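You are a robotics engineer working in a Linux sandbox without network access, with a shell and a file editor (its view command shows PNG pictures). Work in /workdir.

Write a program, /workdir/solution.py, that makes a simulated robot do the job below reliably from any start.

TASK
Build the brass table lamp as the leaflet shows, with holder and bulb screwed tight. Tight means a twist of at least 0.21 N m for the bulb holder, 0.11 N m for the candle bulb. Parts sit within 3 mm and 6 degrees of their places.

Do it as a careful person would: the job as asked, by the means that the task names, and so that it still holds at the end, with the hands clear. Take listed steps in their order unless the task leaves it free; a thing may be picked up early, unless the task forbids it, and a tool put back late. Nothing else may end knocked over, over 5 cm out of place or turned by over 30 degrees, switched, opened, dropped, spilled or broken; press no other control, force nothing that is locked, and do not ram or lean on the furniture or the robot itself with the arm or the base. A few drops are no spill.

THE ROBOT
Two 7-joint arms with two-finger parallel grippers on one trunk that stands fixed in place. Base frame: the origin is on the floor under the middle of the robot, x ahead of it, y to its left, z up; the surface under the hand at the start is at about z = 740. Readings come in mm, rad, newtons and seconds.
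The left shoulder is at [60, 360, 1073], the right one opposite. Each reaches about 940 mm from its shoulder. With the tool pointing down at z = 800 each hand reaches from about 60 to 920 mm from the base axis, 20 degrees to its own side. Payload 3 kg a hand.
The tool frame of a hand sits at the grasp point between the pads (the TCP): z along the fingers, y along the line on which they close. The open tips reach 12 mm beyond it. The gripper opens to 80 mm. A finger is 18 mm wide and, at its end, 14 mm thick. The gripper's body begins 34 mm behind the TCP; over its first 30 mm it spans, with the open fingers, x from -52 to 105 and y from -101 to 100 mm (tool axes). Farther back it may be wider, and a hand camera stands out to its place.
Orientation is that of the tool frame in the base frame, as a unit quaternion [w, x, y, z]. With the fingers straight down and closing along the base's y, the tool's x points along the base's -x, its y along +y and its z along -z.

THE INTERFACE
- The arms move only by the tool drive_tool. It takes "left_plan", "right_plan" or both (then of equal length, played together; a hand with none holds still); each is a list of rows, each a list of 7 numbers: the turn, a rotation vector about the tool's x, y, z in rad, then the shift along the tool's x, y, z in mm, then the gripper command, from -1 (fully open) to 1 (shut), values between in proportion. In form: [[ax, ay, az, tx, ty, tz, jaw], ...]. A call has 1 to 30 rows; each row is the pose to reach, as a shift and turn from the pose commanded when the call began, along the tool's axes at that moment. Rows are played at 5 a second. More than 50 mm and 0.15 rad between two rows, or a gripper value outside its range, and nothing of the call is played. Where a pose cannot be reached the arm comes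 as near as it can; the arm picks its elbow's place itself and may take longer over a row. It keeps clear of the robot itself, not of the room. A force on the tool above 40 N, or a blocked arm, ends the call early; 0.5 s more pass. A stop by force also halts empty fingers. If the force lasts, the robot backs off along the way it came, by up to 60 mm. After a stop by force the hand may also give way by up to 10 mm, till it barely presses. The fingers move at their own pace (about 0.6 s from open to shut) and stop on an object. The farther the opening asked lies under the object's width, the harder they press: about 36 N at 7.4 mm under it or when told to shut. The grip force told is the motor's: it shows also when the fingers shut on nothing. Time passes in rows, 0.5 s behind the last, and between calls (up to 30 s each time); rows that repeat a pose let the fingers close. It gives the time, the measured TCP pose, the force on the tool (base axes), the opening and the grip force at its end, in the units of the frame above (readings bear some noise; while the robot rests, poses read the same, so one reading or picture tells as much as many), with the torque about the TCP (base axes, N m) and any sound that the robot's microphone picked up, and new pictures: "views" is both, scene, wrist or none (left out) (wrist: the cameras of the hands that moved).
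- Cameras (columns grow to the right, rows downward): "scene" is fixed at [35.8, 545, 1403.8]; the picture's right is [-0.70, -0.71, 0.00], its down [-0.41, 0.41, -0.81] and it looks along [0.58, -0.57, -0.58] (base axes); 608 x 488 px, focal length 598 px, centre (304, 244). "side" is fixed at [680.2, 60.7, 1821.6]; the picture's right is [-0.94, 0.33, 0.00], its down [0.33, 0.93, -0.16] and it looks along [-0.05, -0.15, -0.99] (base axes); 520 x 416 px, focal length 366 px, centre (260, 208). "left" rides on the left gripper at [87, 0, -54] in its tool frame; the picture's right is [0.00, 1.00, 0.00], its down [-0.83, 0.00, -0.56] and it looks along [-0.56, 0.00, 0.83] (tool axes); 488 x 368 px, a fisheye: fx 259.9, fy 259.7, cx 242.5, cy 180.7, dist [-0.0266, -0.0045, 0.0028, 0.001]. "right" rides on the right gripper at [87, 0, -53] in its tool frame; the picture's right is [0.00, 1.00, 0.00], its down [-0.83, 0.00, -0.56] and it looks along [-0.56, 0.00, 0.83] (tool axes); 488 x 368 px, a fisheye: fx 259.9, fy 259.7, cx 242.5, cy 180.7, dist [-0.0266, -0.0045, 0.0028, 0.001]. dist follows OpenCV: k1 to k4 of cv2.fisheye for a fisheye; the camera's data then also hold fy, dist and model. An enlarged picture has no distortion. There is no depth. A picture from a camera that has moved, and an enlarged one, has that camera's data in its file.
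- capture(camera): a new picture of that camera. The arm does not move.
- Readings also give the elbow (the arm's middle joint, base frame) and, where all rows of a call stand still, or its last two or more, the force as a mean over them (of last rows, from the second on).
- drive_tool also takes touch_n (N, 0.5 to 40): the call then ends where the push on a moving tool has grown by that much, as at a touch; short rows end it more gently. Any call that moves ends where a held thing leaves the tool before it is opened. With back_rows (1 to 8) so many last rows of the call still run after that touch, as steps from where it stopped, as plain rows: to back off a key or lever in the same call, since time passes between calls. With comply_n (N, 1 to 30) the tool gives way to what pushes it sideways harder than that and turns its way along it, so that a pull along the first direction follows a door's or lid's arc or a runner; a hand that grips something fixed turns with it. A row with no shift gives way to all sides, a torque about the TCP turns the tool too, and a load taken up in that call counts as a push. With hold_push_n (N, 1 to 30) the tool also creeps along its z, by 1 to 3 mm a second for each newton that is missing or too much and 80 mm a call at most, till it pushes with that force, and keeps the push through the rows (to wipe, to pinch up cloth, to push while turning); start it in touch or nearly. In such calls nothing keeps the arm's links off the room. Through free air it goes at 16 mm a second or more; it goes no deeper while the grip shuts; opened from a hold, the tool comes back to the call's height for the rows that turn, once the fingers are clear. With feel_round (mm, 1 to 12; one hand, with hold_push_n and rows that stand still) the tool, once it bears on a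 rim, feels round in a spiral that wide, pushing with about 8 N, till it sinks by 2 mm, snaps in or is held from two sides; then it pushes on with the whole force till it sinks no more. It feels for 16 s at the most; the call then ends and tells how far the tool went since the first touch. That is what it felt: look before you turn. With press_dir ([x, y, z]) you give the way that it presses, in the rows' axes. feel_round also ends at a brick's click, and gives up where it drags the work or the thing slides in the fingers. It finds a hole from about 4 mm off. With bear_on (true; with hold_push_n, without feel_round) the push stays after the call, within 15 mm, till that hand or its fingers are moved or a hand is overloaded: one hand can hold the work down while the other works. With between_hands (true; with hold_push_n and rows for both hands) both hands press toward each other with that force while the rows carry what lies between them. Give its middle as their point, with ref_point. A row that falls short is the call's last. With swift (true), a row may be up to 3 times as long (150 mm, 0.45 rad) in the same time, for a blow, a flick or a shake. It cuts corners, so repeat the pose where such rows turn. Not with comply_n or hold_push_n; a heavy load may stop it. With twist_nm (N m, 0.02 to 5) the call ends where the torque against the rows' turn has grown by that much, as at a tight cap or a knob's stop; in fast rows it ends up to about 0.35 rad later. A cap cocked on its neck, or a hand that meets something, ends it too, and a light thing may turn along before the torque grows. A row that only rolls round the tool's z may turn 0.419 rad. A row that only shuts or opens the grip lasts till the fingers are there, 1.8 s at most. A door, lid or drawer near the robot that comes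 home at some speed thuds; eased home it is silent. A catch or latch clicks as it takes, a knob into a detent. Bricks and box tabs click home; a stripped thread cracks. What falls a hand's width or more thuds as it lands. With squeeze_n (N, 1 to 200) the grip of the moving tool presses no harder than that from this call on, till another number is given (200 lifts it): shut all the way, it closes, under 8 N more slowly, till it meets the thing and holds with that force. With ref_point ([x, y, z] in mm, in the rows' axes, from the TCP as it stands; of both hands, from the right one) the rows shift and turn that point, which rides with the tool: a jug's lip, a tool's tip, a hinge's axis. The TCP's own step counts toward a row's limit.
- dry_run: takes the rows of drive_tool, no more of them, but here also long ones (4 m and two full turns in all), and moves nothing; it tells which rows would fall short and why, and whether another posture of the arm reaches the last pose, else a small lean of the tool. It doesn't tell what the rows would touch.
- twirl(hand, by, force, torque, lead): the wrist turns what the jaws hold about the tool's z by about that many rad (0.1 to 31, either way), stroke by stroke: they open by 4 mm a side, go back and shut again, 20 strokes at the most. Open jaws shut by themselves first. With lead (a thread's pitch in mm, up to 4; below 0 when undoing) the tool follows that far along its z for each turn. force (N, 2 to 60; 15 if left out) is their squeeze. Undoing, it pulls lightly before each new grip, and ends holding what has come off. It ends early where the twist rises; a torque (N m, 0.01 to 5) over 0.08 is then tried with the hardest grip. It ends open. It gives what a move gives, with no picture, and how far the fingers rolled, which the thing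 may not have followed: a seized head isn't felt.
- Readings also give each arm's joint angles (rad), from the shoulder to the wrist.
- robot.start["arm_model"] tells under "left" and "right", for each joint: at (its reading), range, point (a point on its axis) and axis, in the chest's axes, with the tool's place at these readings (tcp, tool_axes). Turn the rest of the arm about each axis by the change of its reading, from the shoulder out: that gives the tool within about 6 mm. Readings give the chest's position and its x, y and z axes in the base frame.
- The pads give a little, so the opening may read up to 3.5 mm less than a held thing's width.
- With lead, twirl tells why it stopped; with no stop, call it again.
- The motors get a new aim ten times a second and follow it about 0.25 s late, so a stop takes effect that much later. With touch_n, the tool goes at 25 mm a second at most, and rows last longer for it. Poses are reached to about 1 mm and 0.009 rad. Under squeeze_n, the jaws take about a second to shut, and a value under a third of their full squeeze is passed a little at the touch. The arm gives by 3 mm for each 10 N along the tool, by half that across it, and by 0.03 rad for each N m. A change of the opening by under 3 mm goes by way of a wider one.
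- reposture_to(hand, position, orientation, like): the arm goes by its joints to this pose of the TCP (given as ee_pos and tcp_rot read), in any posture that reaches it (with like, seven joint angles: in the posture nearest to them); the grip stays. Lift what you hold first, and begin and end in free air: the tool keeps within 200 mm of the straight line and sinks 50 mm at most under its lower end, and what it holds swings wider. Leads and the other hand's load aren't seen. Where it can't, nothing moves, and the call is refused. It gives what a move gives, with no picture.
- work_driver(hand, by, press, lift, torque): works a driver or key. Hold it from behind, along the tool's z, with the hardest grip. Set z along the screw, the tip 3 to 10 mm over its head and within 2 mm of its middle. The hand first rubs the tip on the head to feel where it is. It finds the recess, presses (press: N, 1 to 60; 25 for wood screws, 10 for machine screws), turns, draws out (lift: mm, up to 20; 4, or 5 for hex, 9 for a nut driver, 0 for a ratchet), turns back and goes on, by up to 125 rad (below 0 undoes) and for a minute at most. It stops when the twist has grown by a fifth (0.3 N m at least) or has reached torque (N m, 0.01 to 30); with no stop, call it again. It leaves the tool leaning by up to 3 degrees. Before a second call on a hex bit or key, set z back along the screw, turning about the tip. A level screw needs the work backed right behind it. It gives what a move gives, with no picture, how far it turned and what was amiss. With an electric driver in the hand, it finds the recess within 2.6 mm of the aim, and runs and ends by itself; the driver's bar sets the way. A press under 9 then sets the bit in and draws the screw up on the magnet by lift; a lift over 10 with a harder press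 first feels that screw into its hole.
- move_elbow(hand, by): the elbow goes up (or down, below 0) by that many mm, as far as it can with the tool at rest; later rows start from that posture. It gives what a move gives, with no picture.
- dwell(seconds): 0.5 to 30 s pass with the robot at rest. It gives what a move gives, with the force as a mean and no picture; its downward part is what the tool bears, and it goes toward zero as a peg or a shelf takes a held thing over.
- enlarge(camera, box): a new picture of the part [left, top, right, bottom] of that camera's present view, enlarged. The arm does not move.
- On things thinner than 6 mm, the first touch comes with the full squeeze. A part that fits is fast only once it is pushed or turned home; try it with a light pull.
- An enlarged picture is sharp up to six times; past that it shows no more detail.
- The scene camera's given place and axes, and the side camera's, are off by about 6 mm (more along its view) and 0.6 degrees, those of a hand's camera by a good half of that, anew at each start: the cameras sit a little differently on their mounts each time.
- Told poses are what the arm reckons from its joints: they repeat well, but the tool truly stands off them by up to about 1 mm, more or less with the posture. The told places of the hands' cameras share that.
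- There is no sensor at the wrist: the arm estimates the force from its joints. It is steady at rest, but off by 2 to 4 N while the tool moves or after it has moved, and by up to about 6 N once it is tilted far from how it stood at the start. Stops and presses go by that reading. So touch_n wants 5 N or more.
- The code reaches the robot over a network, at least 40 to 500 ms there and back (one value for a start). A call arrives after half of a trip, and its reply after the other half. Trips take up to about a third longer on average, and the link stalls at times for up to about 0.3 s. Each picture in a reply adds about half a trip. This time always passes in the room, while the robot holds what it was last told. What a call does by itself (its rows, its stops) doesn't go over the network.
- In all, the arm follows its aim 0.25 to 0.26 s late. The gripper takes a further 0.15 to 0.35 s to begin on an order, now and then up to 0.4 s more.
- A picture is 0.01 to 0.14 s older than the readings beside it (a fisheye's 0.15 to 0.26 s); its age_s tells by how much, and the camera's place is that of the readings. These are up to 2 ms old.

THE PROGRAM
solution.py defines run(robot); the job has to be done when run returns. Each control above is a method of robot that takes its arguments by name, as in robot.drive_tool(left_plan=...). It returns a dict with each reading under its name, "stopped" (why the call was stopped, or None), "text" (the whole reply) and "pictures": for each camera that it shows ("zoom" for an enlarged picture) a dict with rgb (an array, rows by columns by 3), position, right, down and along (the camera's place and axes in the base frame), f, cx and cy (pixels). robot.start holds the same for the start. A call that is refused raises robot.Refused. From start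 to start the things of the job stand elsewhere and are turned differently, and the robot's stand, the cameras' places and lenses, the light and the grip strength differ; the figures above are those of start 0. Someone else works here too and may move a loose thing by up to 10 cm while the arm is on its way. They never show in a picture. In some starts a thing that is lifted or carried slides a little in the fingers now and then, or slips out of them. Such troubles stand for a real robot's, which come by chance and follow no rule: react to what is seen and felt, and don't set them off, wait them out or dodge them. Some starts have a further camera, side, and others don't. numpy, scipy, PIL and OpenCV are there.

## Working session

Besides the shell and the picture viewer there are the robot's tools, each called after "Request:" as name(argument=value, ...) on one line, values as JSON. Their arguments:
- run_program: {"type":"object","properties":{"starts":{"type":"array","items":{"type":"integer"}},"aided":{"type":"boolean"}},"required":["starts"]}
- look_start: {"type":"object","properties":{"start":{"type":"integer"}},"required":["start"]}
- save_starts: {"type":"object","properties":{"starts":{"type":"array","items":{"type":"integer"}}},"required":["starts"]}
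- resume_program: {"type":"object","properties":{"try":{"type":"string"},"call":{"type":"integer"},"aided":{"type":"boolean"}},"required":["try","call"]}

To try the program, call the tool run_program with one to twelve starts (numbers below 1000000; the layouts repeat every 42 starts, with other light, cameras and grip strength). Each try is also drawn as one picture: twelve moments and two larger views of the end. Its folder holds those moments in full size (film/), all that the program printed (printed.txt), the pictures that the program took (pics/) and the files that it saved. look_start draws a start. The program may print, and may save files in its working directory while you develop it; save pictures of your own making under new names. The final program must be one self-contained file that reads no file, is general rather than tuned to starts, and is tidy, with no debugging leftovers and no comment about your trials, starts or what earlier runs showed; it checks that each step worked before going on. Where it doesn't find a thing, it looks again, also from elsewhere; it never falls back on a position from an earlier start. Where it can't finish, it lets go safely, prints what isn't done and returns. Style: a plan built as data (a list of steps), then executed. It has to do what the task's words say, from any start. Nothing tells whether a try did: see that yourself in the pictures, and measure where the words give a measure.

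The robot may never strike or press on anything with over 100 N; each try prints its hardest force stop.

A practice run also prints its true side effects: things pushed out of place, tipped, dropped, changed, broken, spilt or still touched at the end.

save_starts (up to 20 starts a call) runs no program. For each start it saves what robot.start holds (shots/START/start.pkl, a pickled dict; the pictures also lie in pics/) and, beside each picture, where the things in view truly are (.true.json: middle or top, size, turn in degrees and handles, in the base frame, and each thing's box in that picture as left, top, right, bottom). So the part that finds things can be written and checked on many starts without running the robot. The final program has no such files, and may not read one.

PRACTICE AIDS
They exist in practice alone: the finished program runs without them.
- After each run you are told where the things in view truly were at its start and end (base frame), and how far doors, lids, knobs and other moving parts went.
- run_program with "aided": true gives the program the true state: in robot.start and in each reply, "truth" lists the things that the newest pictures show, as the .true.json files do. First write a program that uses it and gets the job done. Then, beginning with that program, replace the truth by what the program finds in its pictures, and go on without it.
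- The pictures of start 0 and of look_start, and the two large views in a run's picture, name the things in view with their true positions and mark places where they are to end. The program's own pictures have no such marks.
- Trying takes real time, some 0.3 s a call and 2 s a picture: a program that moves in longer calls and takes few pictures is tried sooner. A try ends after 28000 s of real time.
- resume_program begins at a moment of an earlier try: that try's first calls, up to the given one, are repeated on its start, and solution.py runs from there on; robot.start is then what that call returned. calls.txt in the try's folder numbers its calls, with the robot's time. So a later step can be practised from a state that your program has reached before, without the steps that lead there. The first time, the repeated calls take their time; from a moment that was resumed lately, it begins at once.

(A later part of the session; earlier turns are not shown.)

```bash
cd /workdir/dev/src; cat 50_plan.py
```

```text
# --------------------------------------------------------------------------- choosing grips and paths

class Obstacles:
    """The things on the worktop, as the points of their surfaces."""
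    FAR = 20.0

    def __init__(self, poses):
        self.things = list(poses)
        skins = [pose.outward(thing.shape.skin) for thing, pose in poses.items()] + [[[0, 0, 0]]]
        self.points = np.vstack(skins)
        self.owners = np.repeat(np.arange(len(skins)), [len(skin) for skin in skins])
        self.tree = cKDTree(self.points)

    def gaps(self, hand, pose, opening, grip=None):
        """How near the arm and its load come to each thing and, last, to the table (at most FAR)."""
        groups = [finger_boxes(opening), GRIPPER]
        if grip:
            corners = grip.held.outward(grip.part.shape.corners)
            groups.append([np.c_[corners.min(0), corners.max(0)].ravel()])
        centres, radii = hand.balls(pose)
        distances, nearest = self.tree.query(centres)
        gaps = np.full(self.owners[-1] + 1, self.FAR)
        np.minimum.at(gaps, self.owners[nearest], distances - radii)
        lowest = np.min(centres[:, 2] - radii)
        points = pose.inward(self.points)
        for boxes in map(np.array, groups):
            low, high = boxes[:, ::2], boxes[:, 1::2]
            near = ((points > low.min(0) - self.FAR) & (points < high.max(0) + self.FAR)).all(1)
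            np.minimum.at(gaps, self.owners[near], box_distance(points[near], boxes))
            lowest = min(lowest, pose.p[2] - box_depth(boxes, pose))
        gaps[-1] = min(lowest - TABLE, self.FAR)
        return gaps

    def risk(self, hand, pose, opening, handled):
        """A cost for how close the arm comes to things; it has to come close to the handled ones."""
        gaps = self.gaps(hand, pose, opening)
        comfort = [2.5 if thing in handled else 5 if thing in BOARDS else 14 for thing in self.things] + [5]
        return np.inf if gaps.min() < 1.8 else 8 * np.sum(np.maximum(1 - gaps / comfort, 0) ** 2)

    def entry(self, hand, pose, opening):
        """The side from which the hand can come to a pose: from above, else along its fingers, or None."""
        for side in (Z, -pose.axis):
            offsets = [8 * side, 16 * side] + [STAND_OFF * side + lift * Z for lift in (0, 10, 25, 50)]
            if all(self.gaps(hand, pose.shifted(offset), opening).min() > 1.8 for offset in offsets):
                return side
        return None

    def route(self, hand, goal):
        """The lowest clear path for a hand: straight up, across, and straight down to a pose."""
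        start, step = hand.pose, 30 if hand.grip else 40
        for height in np.arange(min(start.p[2], goal.p[2]), 1250, 20):
            over = [end.shifted(Z * max(height - end.p[2], 0)) for end in (start, goal)]
            across = [over[0]] + hand.way(*over, step)
            if all(self.gaps(hand, pose, hand.gap, hand.grip).min() > 15 for pose in across):
                return hand.way(start, over[0], step) + across[1:] + hand.way(over[1], goal, step)
        raise Trouble(f"no clear path for the {hand.name} arm")


def cheapest(options, *extras):
    """Yield (cost, item) in order of cost: that listed in the options plus what the extras add.

    The extras take time, so they are worked out only for items that may still come first.
    """
    heap = [(cost, i, 0, item) for i, (cost, item) in enumerate(options)]
    heapq.heapify(heap)
    while heap and heap[0][0] < np.inf:
        cost, i, stage, item = heapq.heappop(heap)
        if stage == len(extras):
            yield cost, item
        else:
            heapq.heappush(heap, (cost + extras[stage](item), i, stage + 1, item))


def first_in_reach(ranked, in_reach):
    """The first of some ranked items that passes the robot's own test of reach, or None."""
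    return next((item for _, (_, item) in zip(range(40), ranked) if in_reach(item)), None)


@lru_cache(None)
def grips(part):
    """The ways to hold a part across its axis: where on it, how deep in the fingers, and at what tilt."""
    found, surface = [], part.shape.surface(2)
    for (rank, (height, width)), depth, tilt in product(enumerate(part.holds), (3, 6, 9), range(-180, 180, 10)):
        axis = turn(Y * np.radians(tilt)) @ -Z
        held = Pose.along(depth * Z - height * axis, axis)
        skin = held.outward(surface)
        if box_distance(skin, finger_boxes(width + 3)).min() > 0.8 and box_distance(skin, GRIPPER).min() > 4:
            cost = 0.8 * rank + (depth / 9) ** 2 + 0.7 * (tilt != 0)
            found += [Grip(part, held, width, width + 14, cost), Grip(part, held, width, width + 8, cost + 1)]
    return found


def tool_poses(target, grip, most, spacing):
    """Poses of a tool that holds its part at a target and leans at most so far, with a cost for leaning."""
    axes = target.R @ Rotation.from_euler("z", np.arange(0, 360, spacing)[:, None], degrees=True).as_matrix() @ grip.held.R.T
    leans = np.degrees(np.arccos(np.clip(-axes[:, 2, 2], -1, 1)))
    slopes = np.degrees(np.abs(axes[:, 2, 1]))
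    costs = (leans / max(0.45 * most, 20)) ** 2 + (slopes / 8) ** 2
    return [(costs[i], Pose(target.p - axes[i] @ grip.held.p, axes[i]))
            for i in np.flatnonzero((leans <= most) & (slopes < 25))]


def hand_depth(pose):
    """How far the gripper's body and the wrist reach below the TCP."""
    return max(box_depth(GRIPPER, pose), 70 + 165 * pose.axis[2])


def headroom(grip):
    """How far the rod may reach beyond the held part's lower end before it meets the gripper."""
    lengths = np.arange(0, 200.0)
    sides = [grip.held.outward(np.outer(lengths, Z) + side * ROD_RADIUS * X) for side in (-1, 1)]
    blocked = np.min([box_distance(side, GRIPPER) for side in sides], axis=0) < 3.5
    return lengths[blocked].min(initial=np.inf)


@dataclass(frozen=True, eq=False)
class Goal:
    """Where a part is to be put."""
    targets: list           # cost and pose of each place that will do
    hover: float            # the height at which the part is held over its place first
    lean: float             # how far the tool may lean there
    drop: float = 0.0       # how far above its place the part may be let go if need be
    rod: float = 0.0        # how far the rod reaches above the place
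    beneath: tuple = ()     # the things that it is put on

    def least_rise(self, grip):
        """How far above its place the part must be let go, to slide down the rest of the rod."""
        return max(self.rod - headroom(grip), 0)

    def above(self, grip, pose):
        """The tool pose in which the part hovers over where it is in this one."""
        part = pose * grip.held
        return pose.shifted((self.hover - part.p[2] + grip.part.shape.depth(part.axis)) * Z)

    def placings(self, hand, grip, obstacles):
        """Ranked poses of the tool in which to let the part go."""
        least = self.least_rise(grip)
        rises = np.arange(least, max(least, self.drop) + 1, 15)
        options = [(cost + leaning + rise / (50 if self.rod else 10), pose.shifted(rise * Z))
                   for cost, target in self.targets for leaning, pose in tool_poses(target, grip, self.lean, 20)
                   for rise in rises if pose.p[2] + rise > TABLE + hand_depth(pose)]
        return cheapest(options, hand.strain, lambda pose: hand.strain(self.above(grip, pose)),
                        lambda pose: obstacles.risk(hand, pose, grip.opening, self.beneath))


Pick = namedtuple("Pick", "hand grip tool")


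def choose_pick(hands, part, pose, goal, obstacles, shunned, reaches):
    """Hand, grip and tool pose with which a part can be taken and brought to a goal, or None.

    Tool poses like the shunned ones, which have failed before, are taken last.
    """
    @lru_cache(None)
    def placing(hand, grip):
        return next(goal.placings(hand, grip, obstacles), (np.inf, None))

    def awkwardness(pick):
        failures = sum(abs(pick.tool.R[:, 1] @ other.R[:, 1]) > 0.9 for other in shunned)
        return pick.hand.strain(pick.tool) + 5 * failures

    def risk(pick):
        return obstacles.risk(pick.hand, pick.tool, pick.grip.opening, [part])

    def in_reach(pick):
        hand, grip, tool = pick
        above, end = tool.shifted(100 * Z), placing(hand, grip)[1]
        return (obstacles.entry(hand, tool, grip.opening) is not None
                and reaches(hand, [above, tool, above, goal.above(grip, end), end]))

    targets = [Pose.along(pose.p, pose.axis), part.shape.flipped(pose)][:1 + part.shape.reversible]
    options = [(grip.cost + cost + 2 * (hand.side * pose.p[1] < -120), Pick(hand, grip, tool))
               for target, grip, hand in product(targets, grips(part), hands)
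               for cost, tool in tool_poses(target, grip, 60, 10)]
    ranked = cheapest(options, awkwardness, risk, lambda pick: placing(pick.hand, pick.grip)[0])
    return first_in_reach(ranked, in_reach)


def free_places(part, obstacles, bounds, near):
    """A few places on the bare table, in reach of both arms, with room round them, and a cost for each."""
    grid = level_grid(np.arange(340, 721, 10.0), np.arange(-320, 321, 10.0), TABLE).reshape(-1, 3)
    size = max(part.shape.radius, part.shape.middle[2])
    room = cKDTree(obstacles.points[:, :2]).query(grid[:, :2])[0] - size
    cost = np.exp((60 - room) / 25) + np.linalg.norm(grid - near, axis=1) / 400 + np.abs(grid[:, 1]) / 200
    cost[(room < 12) | ~within(bounds, grid, size + 60)] = np.inf
    places = []
    while len(places) < 6 and cost.min() < np.inf:
        places.append((cost.min(), grid[cost.argmin()]))
        cost[np.linalg.norm(grid - places[-1][1], axis=1) < 70] = np.inf
    return places


def table_goals(part, places):
    """How a part may be put down to be gripped anew: so that it comes to stand, or else to lie."""
    def goal(tilts, drop):
        axes = [(4 * rank, tilted(tilt, yaw)) for rank, tilt in enumerate(tilts)
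                for yaw in range(0, 360, 45 if tilt else 360)]
        targets = [(cost + extra, part.shape.resting(axis, place, TABLE))
                   for cost, place in places for extra, axis in axes]
        return Goal(targets, TABLE + 25 + drop, 85, drop)

    tipping, lying = part.shape.tipping_tilt, part.shape.lying_tilts[0]
    if tipping > 60:
        return [goal([0], 0), goal([0.5 * tipping, 0.75 * tipping, 0.97 * tipping], 30), goal([lying], 0)]
    return [goal([0, 0.45 * tipping], 0), goal([lying, lying + 20], 0)]


def viewpoints(hand, point, yaws, sidesteps=(0,)):
    """Tool poses from which the hand's camera looks at a point, or to one side of it, each with a cost."""
    outward = unit((point - hand.shoulder) * [1, 1, 0])
    options = []
    for (cost, yaw), lean, distance, aside in product(yaws, (0, 0.25, 0.5), (230, 300, 370), sidesteps):
        R = pointing(hand.easy_yaw(point) + yaw, unit(lean * outward - Z))
        camera = Pose(np.zeros(3), R) * hand.camera.mount
        options.append((cost + 2 * lean + distance / 100 + abs(aside) / 100,
                        Pose(point - distance * camera.axis - camera.p + aside * R[:, 1], R)))
    return options
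```

```bash
cd /workdir/dev/src; cat 60_work.py
```

```text
# --------------------------------------------------------------------------- the work

@dataclass(frozen=True)
class Thread:
    lead: float             # mm a turn
    play: float             # how far above its seat the part stands before it is turned
    tight: float            # the twist that the task asks for, N m
    nudge: float            # degrees by which it is tightened between two readings


@dataclass(frozen=True)
class Step:
    title: str
    action: object
    part: Thing = None
    seat: float = 0.0       # height of the part's lower end over the table, in the finished lamp
    thread: Thread = None


class Workshop:
    """The two hands, what is known of the worktop, and the things that can be done there."""

    def __init__(self, robot):
        self.link = Link(robot)
        self.hands = [Hand(self.link, "left", 1), Hand(self.link, "right", -1)]
        self.bounds = WORKTOP
        self.poses = {}         # where each thing is that is known and not in a hand
        self.lamp = [FOOT]      # what the lamp consists of so far
        self.shunned = []       # tool poses in which the present part could not be taken
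        self.delivered = False  # whether the present part was last known to be over the lamp

    # Getting about

    def obstacles(self):
        return Obstacles(self.poses)

    def make_way(self, hand):
        self.park(next(other for other in self.hands if other is not hand))

    def go(self, hand, goal):
        self.make_way(hand)
        hand.travel(self.obstacles().route(hand, goal))

    def reaches(self, hand, stations):
        self.make_way(hand)
        return hand.can_pass(stations)

    def park(self, hand):
        if np.linalg.norm(hand.pose.p - hand.rest.p) > 10:
            hand.travel(self.obstacles().route(hand, hand.rest))

    def nearest_hand(self, point):
        return min(self.hands, key=lambda hand: np.linalg.norm(point - hand.shoulder))

    def busy_hand(self):
        return max(self.hands, key=lambda hand: np.linalg.norm(hand.pose.p - hand.rest.p))

    def laden_hand(self):
        return next((hand for hand in self.hands if hand.grip), None)

    # Looking

    def screens(self, thing, hand=None):
        """The solids that may hide a thing."""
        solids = [(other.shape, pose) for other, pose in self.poses.items()
                  if other is not thing and isinstance(other.shape, Solid)
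                  and np.linalg.norm((pose.p - self.poses[thing].p)[:2]) < 200]
        return solids + ([(hand.grip.part.shape, hand.pose * hand.grip.held)] if hand and hand.grip else [])

    def choose_view(self, hand, thing, options):
        """The best of some tool poses from which to look at a thing, or None."""
        obstacles, lens = self.obstacles(), hand.view(hand.lens)
        points = self.poses[thing].outward(thing.shape.corners)
        screens = [] if thing is FOOT else self.screens(thing)

        def extra(pose):
            if np.isinf(hand.strain(pose)) or obstacles.gaps(hand, pose, hand.gap, hand.grip).min() < 12:
                return np.inf
            lens.tool = pose
            seen = lens.sees(points, lens.project(points))
            for solid, place in screens + ([(hand.grip.part.shape, pose * hand.grip.held)] if hand.grip else []):
                seen &= ~solid.hides(place.inward(points), place.inward(lens.camera.p))
            return hand.strain(pose) + 20 * (1 - seen.mean()) ** 2

        return first_in_reach(cheapest(options, extra), lambda pose: self.reaches(hand, [pose]))

    def look_round(self, hand, thing, sides, point=None):
        """Bring the hand's camera to look at a thing from some sides in turn, pausing at each."""
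        point = self.poses[thing].outward(thing.shape.middle) if point is None else point
        if hand.yaw(hand.pose) > hand.easy_yaw(point):
            sides = sides[::-1]
        for side in sides:
            yaws = [(abs(off) / 30, side + off) for off in (-30, -15, 0, 15, 30)]
            pose = self.choose_view(hand, thing, viewpoints(hand, point, yaws))
            if pose:
                self.go(hand, pose)
                yield

    def outline(self, *things):
        return np.vstack([self.poses[thing].outward(thing.shape.corners) for thing in things])

    def survey(self):
        """Wide pictures of the whole worktop."""
        views = []
        for hand in sorted(self.hands, key=lambda hand: -np.linalg.norm(hand.pose.p - hand.rest.p)):
            for x, y, pitch in SURVEY:
                R = pointing(0, turn(Y * np.radians(pitch)) @ -Z)
                self.go(hand, Pose([x, y * hand.side, 1140] - R @ hand.camera.mount.p, R))
                views.append(hand.wide_view())
            if hand.camera.grey is None:
                hand.camera.grey = table_grey(views[-len(SURVEY):])
        return views

    def middle(self, thing):
        return self.poses[thing].outward(thing.shape.middle)

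    def covers(self, thing, points):
        """Whether these places are taken by a thing, or hidden behind it if it is the leaflet."""
        if thing is LEAFLET:
            x, y, _ = np.moveaxis(self.poses[thing].inward(points), -1, 0)
            return (x > 0) & (np.abs(y) < 215 + 0.5 * x)
        return np.linalg.norm((points - self.middle(thing))[..., :2], axis=-1) < thing.shape.radius

    def has_room(self, thing, points, anywhere=False):
        """Whether a thing can be at these places: on the table and, as a rule, not where its like are."""
        room = within(self.bounds, points, np.array([8, 50]))
        for other in self.poses:
            alike = isinstance(other.shape, Sheet) == isinstance(thing.shape, Sheet) and not anywhere
            if other is not thing and (other is LEAFLET or alike):
                room &= ~self.covers(other, points)
        return room

    def search(self, views, thing, near=None, anywhere=False):
        """Where wide views show a thing, best first."""
        def allowed(points):
            room = self.has_room(thing, points, anywhere)
            return room if near is None else room & (np.linalg.norm((points - near)[..., :2], axis=-1) < 140)

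        fits = [fit for fit in sightings(views, thing, allowed)
                if fit.score > 0.1 and allowed(fit.pose.outward(thing.shape.middle))]
        if fits and isinstance(thing.shape, Sheet):
            return [fit_sheet(views, thing.shape, [fit.pose for fit in fits[:2]])]
        return fits

    def note(self, thing, pose):
        """Record where a thing is; what is mounted on the foot goes with it."""
        if thing is FOOT:
            pose = Pose.along([*pose.p[:2], TABLE], Z)
            for part in self.lamp[1:]:
                self.poses[part] = self.poses[part].shifted(pose.p - self.poses[FOOT].p)
        self.poses[thing] = pose

    def find_missing(self, views, things):
        """Note where wide views show those of some things that are not known, the surest finds first."""
        for least in (0.6, 0.4, 0):
            finds = [(fit, thing) for thing in things if thing not in self.poses
                     for fit in self.search(views, thing) if fit.score > least]
            for fit, thing in sorted(finds, key=lambda find: -find[0].score):
                if thing not in self.poses and self.has_room(thing, fit.pose.outward(thing.shape.middle)):
                    self.note(thing, fit.pose)

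    def recheck(self, views, things):
        """Follow those things that wide views no longer show where they were."""
        for thing in things:
            pose = self.poses[thing]
            middle = pose.outward(thing.shape.middle)[None]
            if sum(view.sees(middle, view.project(middle))[0] for view in views) >= min(len(views), 2):
                score = match_outline(views, thing, [pose], 5)[0].score
                for fit in self.search(views, thing, middle[0])[:1] if score < 0.3 else []:
                    if fit.score > score + 0.15:
                        self.note(thing, fit.pose)

    def unmounted(self, but=None):
        return [thing for thing in self.poses if thing is not but and thing not in self.lamp[1:]]

    def on_lamp(self, part):
        return part in self.poses and np.linalg.norm((self.middle(part) - self.poses[FOOT].p)[:2]) < 15

    def confirm(self, part, pose):
        """Look closely at a place where a part may be. Tell whether it is there, and note how it lies."""
        self.poses[part] = pose
        place = self.middle(part)
        rivals = [other for other in self.unmounted(but=part) if other.holds and self.covers(other, place)]
        rivals = {other: self.poses.pop(other) for other in rivals}
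        hand, close, wide = self.nearest_hand(place), [], []
        reach = np.linalg.norm([part.shape.radius, part.shape.middle[2]])
        for _ in self.look_round(hand, part, (-85, 0, 85)):
            close.append(hand.close_view(place + reach * np.vstack([np.eye(3), -np.eye(3)]), 15))
            wide.append(hand.wide_view())
        screens = self.screens(part)
        fits = {thing: identify(close, thing, place, screens) for thing in (part, *rivals) if close}
        del self.poses[part]
        self.poses.update(rivals)
        if not fits or max(fits, key=lambda thing: fits[thing].score) is not part or fits[part].score < IDENTIFIED:
            return False
        self.poses = {thing: known for thing, known in self.poses.items() if thing not in rivals}
        self.poses[part] = fits[part].pose
        self.recheck(wide, [thing for thing in self.unmounted(but=part)
                            if np.linalg.norm(self.middle(thing) - place) < 330])
        return True

    def locate(self, part):
        """Find out exactly where a loose part is: where it was last seen, or else anywhere."""
        if self.on_lamp(part) or (part in self.poses and self.confirm(part, self.poses[part])):
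            return
        views, tried = self.survey(), []
        self.recheck(views, self.unmounted())
        for anywhere in (False, True):
            for fit in self.search(views, part, anywhere=anywhere):
                place = fit.pose.outward(part.shape.middle)
                if all(np.linalg.norm(place - other) > 15 for other in tried):
                    tried.append(place)
                    if self.confirm(part, fit.pose):
                        return self.find_missing(views, [other for other in PARTS if other not in self.lamp])
        raise Trouble(f"the {part.name} is not to be seen")

    def calibrate(self, hand):
        """Find the camera's true place on the hand from how it sees the foot from several sides."""
        views = [hand.close_view(self.outline(FOOT), 15) for _ in self.look_round(hand, FOOT, (-110, -55, 0, 55, 110))]
        fits = []
        for view in views:
            fit = fit_pose([view], FOOT.shape, self.poses[FOOT], (8, 6, 4, 3, 2, 1.5, 1, 1), standing(TABLE, 0.1))
            fits.append(fit_pose([view], FOOT.shape, fit.pose, FINE[2:], free))
        good = [(view, fit.pose) for view, fit in zip(views, fits) if fit.score > 0.3]
        if len(good) < 3:
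            raise Trouble("the foot is not to be seen")
        hand.camera.mount = fit_mount(*zip(*good))
        self.note(FOOT, fit_pose(views, FOOT.shape, self.poses[FOOT], (8, 6) + ROUGH + FINE, standing(TABLE)).pose)

    def get_bearings(self, step):
        """Set up the cameras and find out where everything is."""
        self.poses.clear()
        views = self.survey()
        self.bounds = table_bounds(views)
        for things in ([LEAFLET], [FOOT]):
            self.find_missing(views, things)
        if FOOT not in self.poses:
            raise Trouble("the foot is not to be seen")
        for hand in self.hands[::-1]:
            self.calibrate(hand)
        views = self.survey()
        self.poses.pop(LEAFLET, None)
        for things in ([LEAFLET], [PEG_BOARD], [PARTS_BOARD], PARTS):
            self.find_missing(views, things)

    # Taking parts and putting them down

    def table_goals(self, part, near):
        return table_goals(part, free_places(part, self.obstacles(), self.bounds, near))

    def aim(self, hand, part):
        """By how much a part is off its known place, as the hand sees it from just above."""
        pose = self.poses[part]
        view = hand.close_view(self.outline(part), 10)
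        fit = fit_pose([view], part.shape, pose, ROUGH + FINE, keeping(pose), self.screens(part))
        if fit.score < 0.25 or np.linalg.norm(fit.pose.p - pose.p) > 5:
            raise Trouble(f"the {part.name} is not where it was")
        return (fit.pose.p - pose.p) * [1, 1, 0]

    def grasp(self, part, goals, loose=True):
        """Grip a part whose pose is known in a way that suits the first possible of some goals.

        Give the hand that holds it, or None if there is no such way.
        """
        obstacles, pose = self.obstacles(), self.poses[part]
        picks = (choose_pick(self.hands, part, pose, goal, obstacles, self.shunned, self.reaches) for goal in goals)
        hand, grip, tool = next(filter(None, picks), (None,) * 3)
        if not hand:
            return None
        side = obstacles.entry(hand, tool, grip.opening)
        hand.open(grip.opening)
        self.go(hand, tool.shifted(STAND_OFF * side))
        if loose:
            tool = tool.shifted(self.aim(hand, part))
        hand.move(tool.shifted((STAND_OFF - 4) * side))
        self.shunned.append(tool)
        if hand.sink(tool) > 2:
            raise Trouble(f"the fingers met something beside the {part.name}")
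        hand.settle(tool)
        hand.shut(grip, part.squeeze)
        self.shunned.clear()
        del self.poses[part]
        return hand

    def take(self, part, goals):
        hand = self.grasp(part, goals)
        if hand:
            hand.move(hand.pose.shifted(25 * Z), 10)
        return hand

    def make_room(self, part):
        """Move aside a loose part that stands so near that it may keep the fingers from this one."""
        tree = cKDTree(self.poses[part].outward(part.shape.skin))
        gaps = {other: tree.query(self.outline(other))[0].min() for other in self.unmounted(but=part)
                if other.holds and not self.on_lamp(other)}
        for other in sorted((other for other in gaps if gaps[other] < 90), key=gaps.get):
            self.locate(other)
            hand = self.take(other, self.table_goals(other, self.poses[other].p))
            if hand:
                return self.put_down(hand)
        raise Trouble(f"there is no way to take the {part.name}")

    def measure_grip(self, hand):
        """See how the part really sits in the fingers. Small offsets are partly errors of the picture."""
        shape, held, tool = hand.grip.part.shape, hand.grip.held, hand.pose
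        fit = fit_held([hand.close_view((tool * held).outward(shape.corners), 8)], shape, tool * held, tool)
        if fit.score > 0.2:
            seen = tool.inverse() * fit.pose
            offset = seen.outward(shape.middle) - held.outward(shape.middle)
            doubt = np.array([0.35, 0.2, 1]) * np.exp(-(np.linalg.norm(offset) / 2.5) ** 4)
            hand.grip = replace(hand.grip, held=seen.shifted(-doubt * offset))

    def choose_placing(self, hand, goal):
        ranked = goal.placings(hand, hand.grip, self.obstacles())
        return first_in_reach(ranked, lambda pose: self.reaches(hand, [goal.above(hand.grip, pose), pose]))

    def let_go(self, hand):
        """Open the fingers and rise clear of the part."""
        part = hand.grip.part
        self.poses[part] = hand.pose * hand.grip.held
        hand.open(hand.grip.opening)
        hand.move(hand.pose.shifted(40 * Z), 12)

    def put_down(self, hand):
        """Put the held part on a free place of the table."""
        for goal in self.table_goals(hand.grip.part, hand.pose.p):
            pose = self.choose_placing(hand, goal)
            if pose:
                target = pose * hand.grip.held
                self.go(hand, goal.above(hand.grip, pose))
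                self.measure_grip(hand)
                pose = hand.holding_at(target)
                hand.move(pose.shifted(10 * Z))
                if hand.sink(pose.shifted(-1.5 * Z)) > 7:
                    raise Trouble(f"the {hand.grip.part.name} met something above the table")
                return self.let_go(hand)
        raise Trouble(f"there is no place to put the {hand.grip.part.name} down")

    # Mounting parts

    def seat(self, step):
        return self.poses[FOOT].shifted(step.seat * Z)

    def lamp_goals(self, step):
        """How a part may be put on the lamp. One that is to be screwed is best held from straight above."""
        rod = ROD_TOP - step.seat if step.part in RINGS else 0
        goal = Goal([(0, self.seat(step))], self.outline(*self.lamp)[:, 2].max() + 20, 95,
                    min(rod - 20, 80), rod, tuple(self.lamp))
        return [replace(goal, lean=3.5), goal] if step.thread else [goal]

    def fetch(self, step):
        """Get the step's part into a hand that can mount it as it holds it.

        Give that hand and the pose in which it is to let the part go.
        """
        part = step.part
        for _ in range(8):
            hand = self.laden_hand()
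            if not hand:
                self.locate(part)
                if not self.take(part, self.lamp_goals(step) + self.table_goals(part, self.poses[part].p)):
                    self.make_room(part)
                continue
            pose = hand.grip.part is part and self.choose_placing(hand, self.lamp_goals(step)[-1])
            if pose:
                return hand, pose
            self.put_down(hand)
        raise Trouble(f"no grip on the {part.name} suits")

    def note_foot(self, views, hand=None):
        """Note where close views show the foot; look for it all over the worktop if they do not."""
        fit = fit_pose(views, FOOT.shape, self.poses[FOOT], (8, 6) + ROUGH + FINE, standing(TABLE),
                       self.screens(FOOT, hand))
        if fit.score < 0.3:
            self.recheck(self.survey(), self.unmounted())
            raise Trouble("the foot is not where it was")
        self.note(FOOT, fit.pose)

    def measure_foot(self, hand, hover):
        """See exactly where the foot is, from as near to the hovering pose as the hand's load allows."""
        sidesteps = (0, -100, 100, -160, 160)
        yaws = [(2, yaw) for yaw in range(-90, 91, 45)]
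        options = [(abs(aside) / 60, hover.shifted(aside * hover.R[:, 1])) for aside in sidesteps]
        options += viewpoints(hand, self.poses[FOOT].p + 50 * Z, yaws, sidesteps)
        self.go(hand, self.choose_view(hand, FOOT, options) or hover)
        self.note_foot([hand.close_view(self.outline(FOOT), 10)], hand)

    def lower_onto_lamp(self, step):
        """Bring the step's part over the lamp and lower it as far as it goes. Give the hand that holds it."""
        hand, pose = self.fetch(step)
        goal, seat = self.lamp_goals(step)[-1], self.seat(step)
        hover, rise = goal.above(hand.grip, pose), (pose * hand.grip.held).p[2] - seat.p[2]
        self.delivered = True
        self.measure_foot(hand, hover)
        self.go(hand, hover.shifted(self.seat(step).p - seat.p))
        self.measure_grip(hand)
        seated = hand.holding_at(self.seat(step))
        rise = max(rise, goal.least_rise(hand.grip))
        end = seated.p[2] + rise + (step.thread.play if step.thread else 0)
        hand.settle(goal.above(hand.grip, seated).shifted(-14 * Z))
        for last in (False, True):
            hand.sink(Pose(np.r_[hand.pose.p[:2], end - (3 if rise < 1 else 0)], hand.pose.R))
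            if hand.pose.p[2] < end + 2.5:
                return hand
            if not last:
                hand.feel_in()
        raise Trouble(f"the {step.part.name} does not go down into place")

    def offset(self, step):
        """By how many millimetres and degrees the step's part is off its place."""
        pose = self.poses[step.part]
        seated = self.seat(step).outward(step.part.shape.middle)
        return np.linalg.norm(self.middle(step.part) - seated), angle(pose.axis, Z)

    def inspect(self, step):
        """See where on the lamp the step's part is, if it is there at all. Tell whether it is in place."""
        part, hand, views = step.part, self.busy_hand(), []
        point = self.poses[FOOT].p + 0.6 * (step.seat + part.shape.height) * Z
        for sides in ((-45, 45), (-100, 0, 100)):
            self.poses[part] = self.seat(step)
            for _ in self.look_round(hand, part, sides, point):
                views.append(hand.close_view(self.outline(FOOT, part), 10))
            self.note_foot(views)
            foot = fit_pose(views, FOOT.shape, self.poses[FOOT], FINE, standing(TABLE, 0.1), self.screens(FOOT))
            fit = fit_mounted(views, part.shape, self.seat(step), self.screens(part))
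            self.poses[part] = fit.pose.shifted(self.poses[FOOT].p - foot.pose.p)
            off, lean = self.offset(step)
            if fit.score > RECOGNISED and off < 2.6 and lean < 4.5:
                self.poses[part] = self.seat(step)
                return True
        if fit.score < RECOGNISED or not self.on_lamp(part):
            del self.poses[part]
        return False

    def recall(self, step):
        """Look at the lamp if an attempt may have left the step's part there. Tell whether it is in place."""
        placed = self.delivered and not self.laden_hand() and self.inspect(step)
        self.delivered = False
        return placed

    def accept(self, step):
        self.lamp.append(step.part)
        self.delivered = False

    def put_on(self, step):
        if not self.recall(step):
            self.let_go(self.lower_onto_lamp(step))
            if not self.inspect(step):
                raise Trouble(f"the {step.part.name} is not in its place")
        self.accept(step)

    def on_thread(self, step):
        """Whether the step's part stands with its lower end on its thread, however far it is screwed."""
        if step.part not in self.poses:
            return False
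        x, y, z = self.seat(step).inward(self.poses[step.part].p)
        return np.hypot(x, y) < 4 and z < step.thread.play + 3 and angle(self.poses[step.part].axis, Z) < 12

    def grip_on_thread(self, step):
        """Get the step's part onto its thread and into a hand that holds it from straight above."""
        part = step.part
        self.recall(step)
        if not self.on_thread(step):
            hand = self.lower_onto_lamp(step)
            if hand.grip.axial:
                return hand
            self.let_go(hand)
            self.inspect(step)
            if not self.on_thread(step):
                raise Trouble(f"the {part.name} does not stay on its thread")
        self.delivered = True
        self.poses[part] = self.poses[FOOT].shifted((self.poses[part].p[2] - TABLE) * Z)
        hand = self.grasp(part, self.lamp_goals(step)[:1], loose=False)
        if not hand:
            raise Trouble(f"there is no way to grip the {part.name} on the lamp")
        return hand

    def screw_in(self, step):
        part, thread = step.part, step.thread
        hand = self.grip_on_thread(step)
        grip, self.poses[part] = hand.grip, hand.pose * hand.grip.held
        if not any(hand.twirl(15, thread.lead, thread.tight + 0.04) for _ in range(3)):
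            raise Trouble(f"the {part.name} does not come home")
        twists = (hand.tighten(grip, thread.nudge, thread.tight + 0.25) for _ in range(3))
        twist = next((twist for twist in twists if twist > thread.tight + 0.08), None)
        hand.move(hand.pose.shifted(40 * Z), 12)
        if twist is None or not self.inspect(step):
            raise Trouble(f"the {part.name} is not tight in its place")
        print(f"The {part.name} is tight at {twist:.2f} N m.")
        self.accept(step)

    def clear_away(self, step=None):
        for hand in self.hands:
            self.park(hand)

    # Carrying out the plan

    def back_off(self):
        """After a trouble, raise the hands clear of the things."""
        for hand in self.hands:
            if hand.pose.p[2] < 1000:
                hand.follow(hand.way(hand.pose, hand.pose.shifted(max(900 - hand.pose.p[2], 30) * Z), 20))

    def do(self, step):
        """Carry out a step, trying again after a trouble. Tell whether it is done."""
        for attempt in range(8):
            try:
                if attempt:
                    self.back_off()
                step.action(self, step)
                return True
            except Trouble as trouble:
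                print(f"{step.title}: {trouble}.")
        return False

    def give_up(self):
        """Put down whatever is held and take the hands away."""
        for _ in range(3):
            with suppress(Trouble):
                self.back_off()
                if self.laden_hand():
                    self.put_down(self.laden_hand())
                return self.clear_away()
```

```bash
cd /workdir/dev/src; cat 70_run.py; cat ../debug.py; cat ../build.sh; cat ../lg.sh; cat ../sub.py
```

```text
PLAN = [
    Step("Find the foot and the parts", Workshop.get_bearings),
    Step("Slide the collar onto the rod", Workshop.put_on, COLLAR, 24),
    Step("Slide the column on, narrow end up", Workshop.put_on, COLUMN, 46),
    Step("Slide the bead on", Workshop.put_on, BEAD, 102),
    Step("Slide the sleeve on", Workshop.put_on, SLEEVE, 128),
    Step("Slide the cup on, open side up", Workshop.put_on, CUP, 148),
    Step("Screw the bulb holder tight", Workshop.screw_in, HOLDER, 152, Thread(1.25, 4.7, 0.21, 3)),
    Step("Screw the bulb tight", Workshop.screw_in, BULB, 176, Thread(2.9, 9.0, 0.11, 2)),
    Step("Stand the chimney in the cup", Workshop.put_on, CHIMNEY, 152),
    Step("Set the shade on the chimney", Workshop.put_on, SHADE, 194),
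    Step("Take the hands away", Workshop.clear_away),
]


def run(robot):
    workshop = Workshop(robot)
    for number, step in enumerate(PLAN):
        if not workshop.do(step):
            workshop.give_up()
            print("Not done: " + "; ".join(left.title for left in PLAN[number:]) + ".")
            return
    print("The lamp is built.")


# ================= development logging (not part of the final program)
import pickle, time, traceback, functools
np.set_printoptions(precision=1, suppress=True, linewidth=200)
_D = dict(n=0, t=0, truth={}, cases=[], depth=0, log=None, ctx=[])
_NAMES = {'foot': 'lamp foot', 'collar': 'lamp collar', 'column': 'fluted column', 'bead': 'china bead', 'sleeve': 'wooden sleeve', 'cup': 'brass cup', 'bulb': 'candle bulb', 'chimney': 'glass chimney', 'shade': 'pleated shade'}
_ALL = (FOOT, LEAFLET, PARTS_BOARD, PEG_BOARD) + PARTS
def _log(*a):
    if _D['log'] is None: _D['log'] = open('log.txt', 'w')
    _D['log'].write('%4d %6.1f ' % (_D['n'], _D['t']) + ' '.join(str(x) for x in a) + '\n'); _D['log'].flush()
_print = print
def print(*a):
    _log('PRINT', *a)
    if 'is tight' not in str(a) and 'off its place' not in str(a): _print(*a)
def _tr(thing): return _D['truth'].get(_NAMES.get(thing.name, thing.name))
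def _cmp(thing, pose):
    t = _tr(thing); m = pose.outward(thing.shape.middle)
    s = '%s at %s tilt %.1f' % (thing.name, m, angle(pose.axis, Z))
    return s + (' | err %s true tilt %s' % (m - t['centre'], t['tilt']) if t else '')
_call = Link.call
def call(self, control, **a):
    r = _call(self, control, **a)
    _D['n'] += 1; _D['t'] = r.get('time_s', _D['t'])
    for t in r.get('truth', []) or []: _D['truth'][t['name']] = t
    extra = ' | '.join(l for l in r['text'].split('\n') if l and not l.startswith(('left_', 'right_', 'chest', 'time_s', 'stops so far')) and 'joints allow' not in l)
    if control in ('drive_tool', 'twirl') and (extra or control == 'twirl' or 'hold_push_n' in a or 'squeeze_n' in a):
        h = a.get('hand') or ('left' if 'left_plan' in a else 'right')
        _log('  ', control, {k: v for k, v in a.items() if not k.endswith('plan') and k != 'views'}, r[h + '_ee_pos'], 'F', r[h + '_ft_force'], 'gap', r[h + '_finger_gap'], extra[:260])
    if control == 'dry_run' and 'every row' not in extra: _log('   dry', extra[:120])
    return r
Link.call = call
_view = Hand.view
def view(self, picture):
    v = _view(self, picture)
    v.meta = dict(n=_D['n'], hand=self.name, pic={k: x for k, x in picture.items() if k != 'rgb'}, tool=(v.tool.p, v.tool.R), gap=v.gap, zoom='dist' not in picture)
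    return v
Hand.view = view
def _pack(x):
    if isinstance(x, View): return ('View', dict(x.meta, mount=(x.source.mount.p, x.source.mount.R), grey=x.source.grey))
    if isinstance(x, Pose): return ('Pose', (x.p, x.R))
    if isinstance(x, Fit): return ('Fit', (x.pose.p, x.pose.R, x.score))
    if isinstance(x, Thing): return ('Thing', x.name)
    if isinstance(x, (Solid, Sheet)): return ('Shape', next(t.name for t in _ALL if t.shape is x))
    if isinstance(x, (list, tuple)): return ('List', [_pack(y) for y in x])
    return ('Raw', None if callable(x) else x)
def _spy(name):
    f = globals()[name]
    def g(*a):
        _D['depth'] += 1; t0 = time.process_time()
        try: r = f(*a)
        finally: _D['depth'] -= 1
        if _D['depth'] == 0:
            th = a[1] if isinstance(a[1], Thing) else next(t for t in _ALL if t.shape is a[1])
            _D['cases'].append(dict(kind=name, ctx=list(_D['ctx']), n=_D['n'], thing=th.name, args=_pack(a), result=_pack(r), truth=_tr(th)))
            best = r if isinstance(r, Fit) else (r[0] if r else None)
            if name != 'match_outline' or best.score < 0.3:
                _log('  ', name, '%.1fs' % (time.process_time() - t0), *(['score %.2f' % best.score, _cmp(th, best.pose)] if best else [th.name, 'none']))
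        return r
    globals()[name] = g
for _n in ('identify', 'fit_pose', 'sightings', 'match_outline', 'fit_held') + tuple(n for n in ('fit_mounted',) if n in globals()): _spy(_n)
def _trace(cls, name, after=None):
    f = getattr(cls, name)
    def g(self, *a, **k):
        _log(name, *[getattr(x, 'name', getattr(x, 'title', '')) for x in a]); _D['ctx'].append(name)
        try: r = f(self, *a, **k)
        finally: _D['ctx'].pop()
        if after: after(self, r, *a)
        return r
    setattr(cls, name, g)
def _held(self, r, hand):
    _log('   held', hand.grip.held.outward(hand.grip.part.shape.middle), 'axis deg', np.degrees(hand.grip.held.axis[:2]), 'gap', hand.gap, 'j', np.degrees(hand.reading('joint angles')).round())
for _n in ('do', 'survey', 'calibrate', 'confirm', 'grasp', 'make_room', 'put_down', 'measure_foot', 'inspect', 'back_off', 'let_go', 'recheck'): _trace(Workshop, _n)
_trace(Workshop, 'measure_grip', _held)
_trace(Hand, 'sink', lambda s, r, g: _log('   sunk', s.pose.p, 'short %.1f' % r, 'F', s.reading('ft_force')))
_nudge = Hand.nudge
def nudge(self, d):
    r = _nudge(self, d); y = ''
    if self.grip and _D['truth']:
        self.link.call('capture', camera='scene'); y = 'part %s foot %s holder %s tool %.1f' % (_tr(self.grip.part)['yaw'], _tr(FOOT)['yaw'], _tr(HOLDER)['yaw'], self.yaw(self.pose))
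    _log('   nudge', r, self.gap, y); return r
Hand.nudge = nudge
_choose = choose_pick
def choose_pick(hands, part, pose, goal, obstacles, *rest):
    t0 = time.process_time(); r = _choose(hands, part, pose, goal, obstacles, *rest)
    if r:
        h, g, tool = r
        _log('   pick %.1fs' % (time.process_time() - t0), h.name, tool.p, 'yaw %.0f lean %.0f' % (h.yaw(tool), angle(tool.axis, -Z)), 'held', g.held.outward(part.shape.middle), np.degrees(g.held.axis[:2]), 'open', g.opening, 'gaps', np.sort(obstacles.gaps(h, tool, g.opening))[:3])
    else: _log('   pick none %.1fs' % (time.process_time() - t0))
    return r
_run = run
def run(robot):
    for t in robot.start.get('truth', []) or []: _D['truth'][t['name']] = t
    try: _run(robot)
    except Exception:
        _log(traceback.format_exc()); _print('CRASH', traceback.format_exc()[-150:])
    finally:
        _log('end cpu %.0f' % time.process_time()); pickle.dump(_D['cases'], open('cases.pkl', 'wb'))
#!/bin/bash
# ./build.sh [debug]  -> ../solution.py
cd /workdir/dev; cat src/*.py > ../solution.py
if [ -n "$1" ]; then cat debug.py >> ../solution.py; fi
python3 -m py_compile ../solution.py
#!/bin/bash
# compact view of a run's log: lg.sh DIR [grep pattern]
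sed -E 's/ ?(left|right) joints allow a turn[^]]*\]//; s/ ?\| stops so far[^|]*//; s/the force on the tool changed by as much as was asked.*/TOUCH/; s/ true tilt/ tt/; s/press_dir[^]]*\]//; s/  +/ /g; s/([0-9]\.[0-9]{2})[0-9]+/\1/g' $1/log.txt | grep -Ev "drive_tool \{[^}]*\} \[[^]]*\] F \[[^]]*\] gap [0-9.]+ ?$" | grep -E "${2:-.}" | cut -c1-${3:-170}
def sub(f,a,b,n=1):
    s=open('/workdir/dev/src/'+f).read(); assert s.count(a)>=1,(f,a); open('/workdir/dev/src/'+f,'w').write(s.replace(a,b) if n==0 else s.replace(a,b,n))
def between(f,a,b,new):
    s=open('/workdir/dev/src/'+f).read(); i=s.index(a); j=s.index(b,i+1) if b else len(s); open('/workdir/dev/src/'+f,'w').write(s[:i]+new+s[j:])
```

```bash
cd /workdir; ls runs | tail -15; dev/lg.sh runs/020_start6 '.' 200 | grep -n "Screw the bulb holder" | head; dev/lg.sh runs/020_start6 '.' 190 | awk '/do Screw the bulb holder/{f=1} f' | grep -v "dry " | head -90
```

```text
019_start4
019_start5
019_start9
020_start11
020_start12
020_start13
020_start15
020_start16
020_start18
020_start19
020_start2
020_start22
020_start36
020_start5
020_start6
260: 431 737.0 do Screw the bulb holder tight
267: 447 768.2 PRINT Screw the bulb holder tight: the bulb holder is not where it was.
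314: 548 1063.0 inspect Screw the bulb holder tight
318: 572 1104.4 PRINT Screw the bulb holder tight: the foot is not where it was.
320: 572 1104.4 inspect Screw the bulb holder tight
324: 596 1148.0 PRINT Screw the bulb holder tight: the foot is not where it was.
326: 596 1148.0 inspect Screw the bulb holder tight
330: 620 1192.7 PRINT Screw the bulb holder tight: the foot is not where it was.
332: 620 1192.7 inspect Screw the bulb holder tight
336: 644 1236.7 PRINT Screw the bulb holder tight: the foot is not where it was.
 431 737.0 do Screw the bulb holder tight
 431 737.0 confirm bulb holder 
 443 752.7 identify 8.1s score 0.64 bulb holder at [ 629.8 -341.9 759.3] tilt 0.0 | err [-0.2 0.1 -0.7] tt 0
 443 752.7 recheck 
 443 752.7 grasp bulb holder 
 444 752.7 pick 0.4s right [ 629.8 -341.9 772.3] yaw 50 lean 0 held [ 0. 0. 13.] [0. 0.] open 44 gaps [ 7. 20. 20.]
 447 768.2 fit_pose 0.1s score 0.02 bulb holder at [ 629.9 -334.1 759.3] tilt 0.0 | err [71.9 13.9 -0.7] tt 0
 447 768.2 PRINT Screw the bulb holder tight: the bulb holder is not where it was.
 447 768.2 back_off
 448 771.1 confirm bulb holder 
 460 786.1 identify 8.6s score 0.00 bulb holder at [ 636.2 -337.6 755.5] tilt 85.9 | err [78.2 10.4 -4.5] tt 0
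 460 786.1 survey
 477 825.0 recheck 
 477 825.0 sightings 1.0s score 0.48 bulb holder at [ 560.4 -345.6 765. ] tilt 180.0 | err [2.4 2.4 5. ] tt 0
 477 825.0 confirm bulb holder 
 490 844.6 identify 8.3s score 0.64 bulb holder at [ 557.9 -348.3 759.7] tilt 0.0 | err [-0.1 -0.3 -0.3] tt 0
 490 844.6 recheck 
 490 844.6 grasp bulb holder 
 491 844.6 pick 0.2s right [ 557.9 -348.3 772.7] yaw 50 lean 0 held [ 0. 0. 13.] [0. 0.] open 44 gaps [ 7. 20. 20.]
 494 859.3 fit_pose 0.1s score 0.51 bulb holder at [ 557.7 -348.3 759.7] tilt 0.0 | err [-0.3 -0.3 -0.3] tt 0
 495 861.2 sink 
 496 863.4 sunk [ 557.5 -347.9 772.9] short 0.1 F [-0.4 0. 1.4]
 501 869.5 measure_foot right 
 504 875.2 fit_pose 0.2s score 0.63 foot at [585.5 60.1 820.5] tilt 0.0 | err [-0.5 0.1 -0.5] tt 0
 505 877.6 measure_grip right
 506 877.6 fit_held 0.3s score 0.66 bulb holder at [585.2 60.3 943.1] tilt 0.9 | err [ 0.2 -0.7 -0.9] tt 1
 506 877.6 held [-0. 0.1 13. ] axis deg [-0.6 0. ] gap 29.5 j [-87. -64. 101. 92. 64. 80. -73.]
 507 879.9 sink 
 508 881.5 drive_tool {'touch_n': 6} [586.1, 60.1, 932.2] F [-0.8, -0.3, -0.6] gap 29.5 stopped in row 5 (right hand): TOUCH
 508 881.5 sunk [586.1 60.1 932.2] short 5.5 F [-0.8 -0.3 -0.6]
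 509 898.9 drive_tool {'hold_push_n': 7, 'feel_round': 4, '} [580.7, 56.4, 930.7] F [1.6, 8.3, 7.9] gap 29.5 the right tool went since the first touch: [-5.3, -3.5, -1.3]
 509 898.9 sink 
 510 900.2 drive_tool {'touch_n': 6} [580.6, 58.8, 930.3] F [-1.1, 2.3, -1.5] gap 29.5 stopped in row 2 (right hand): TOUCH
 510 900.2 sunk [580.6 58.8 930.3] short 3.6 F [-1.1 2.3 -1.5]
 511 954.8 twirl {'hand': 'right', 'by': 15, 'force': 15, 'lead': 1.25, 'torque': 0.25} [582.2, 47.3, 929.5] F [0.1, 0.9, 0.0] gap 46.4 fingers rolled: 14.99 | strokes: 6
 512 1023.4 twirl {'hand': 'right', 'by': 15, 'force': 15, 'lead': 1.25, 'torque': 0.25} [582.0, 47.7, 928.0] F [-0.4, 0.2, -1.0] gap 45.4 fingers rolled: 10.89 | strokes: 7 | stopped: the t
 514 1026.4 nudge 0.07 45.4 
 515 1027.8 nudge 0.02 45.4 
 516 1029.2 nudge -0.01 45.4 
 517 1030.5 nudge 0.03 45.4 
 518 1031.9 nudge 0.06 45.4 
 519 1033.3 nudge 0.07 45.4 
 523 1038.1 nudge 0.34 29.5 part 178.0 foot 168.0 holder 178.0 tool 87.2
 525 1040.0 nudge 0.29 29.5 part 178.0 foot 168.0 holder 178.0 tool 84.6
 527 1041.8 nudge 0.26 29.2 part 177.0 foot 168.0 holder 177.0 tool 81.2
 529 1043.6 nudge 0.21 29.2 part 177.0 foot 168.0 holder 177.0 tool 78.4
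 531 1045.4 nudge 0.11 28.8 part 177.0 foot 168.0 holder 177.0 tool 75.2
 533 1047.2 nudge 0.34 28.8 part 177.0 foot 168.0 holder 177.0 tool 72.3
 535 1049.0 nudge 0.34 28.8 part 175.0 foot 168.0 holder 175.0 tool 69.6
 537 1050.7 nudge 0.44 28.8 part 172.0 foot 168.0 holder 172.0 tool 66.5
 539 1052.5 nudge 0.44 28.8 part 170.0 foot 168.0 holder 170.0 tool 63.8
 541 1054.3 nudge 0.43 28.8 part 169.0 foot 168.0 holder 169.0 tool 60.5
 543 1056.1 nudge 0.39 29.2 part 168.0 foot 168.0 holder 168.0 tool 57.6
 545 1057.9 nudge 0.45 29.2 part 168.0 foot 168.0 holder 168.0 tool 54.7
 548 1063.0 inspect Screw the bulb holder tight
 554 1070.5 fit_pose 0.3s score 0.07 foot at [584.1 56.6 820.5] tilt 0.0 | err [ 2.1 9.6 -0.5] tt 0
 554 1070.5 survey
 572 1104.4 recheck 
 572 1104.4 PRINT Screw the bulb holder tight: the foot is not where it was.
 572 1104.4 back_off
 572 1104.4 inspect Screw the bulb holder tight
 578 1114.3 fit_pose 0.3s score 0.08 foot at [585.5 54.2 820.5] tilt 0.0 | err [ 3.5 7.2 -0.5] tt 0
 578 1114.3 survey
 596 1148.0 recheck 
 596 1148.0 PRINT Screw the bulb holder tight: the foot is not where it was.
 596 1148.0 back_off
 596 1148.0 inspect Screw the bulb holder tight
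 602 1158.6 fit_pose 0.3s score 0.08 foot at [584. 56.4 820.5] tilt 0.0 | err [ 2. 9.4 -0.5] tt 0
 602 1158.6 survey
 620 1192.7 recheck 
 620 1192.7 PRINT Screw the bulb holder tight: the foot is not where it was.
 620 1192.7 back_off
 620 1192.7 inspect Screw the bulb holder tight
 626 1202.5 fit_pose 0.3s score 0.09 foot at [585.5 55.2 820.5] tilt 0.0 | err [ 3.5 8.2 -0.5] tt 0
 626 1202.5 survey
 644 1236.7 recheck 
 644 1236.7 PRINT Screw the bulb holder tight: the foot is not where it was.
 644 1236.7 back_off
 644 1236.7 inspect Screw the bulb holder tight
 650 1247.4 fit_pose 0.3s score 0.07 foot at [584.3 56.5 820.5] tilt 0.0 | err [ 2.3 9.5 -0.5] tt 0
 650 1247.4 survey
 668 1281.4 recheck 
 668 1281.4 PRINT Screw the bulb holder tight: the foot is not where it was.
 668 1281.4 back_off
 668 1281.4 inspect Screw the bulb holder tight
 674 1291.5 fit_pose 0.3s score 0.07 foot at [585.5 54. 820.5] tilt 0.0 | err [ 3.5 7. -0.5] tt 0
 674 1291.5 survey
 692 1325.1 recheck 
 692 1325.1 PRINT Screw the bulb holder tight: the foot is not where it was.
 692 1325.1 back_off
```

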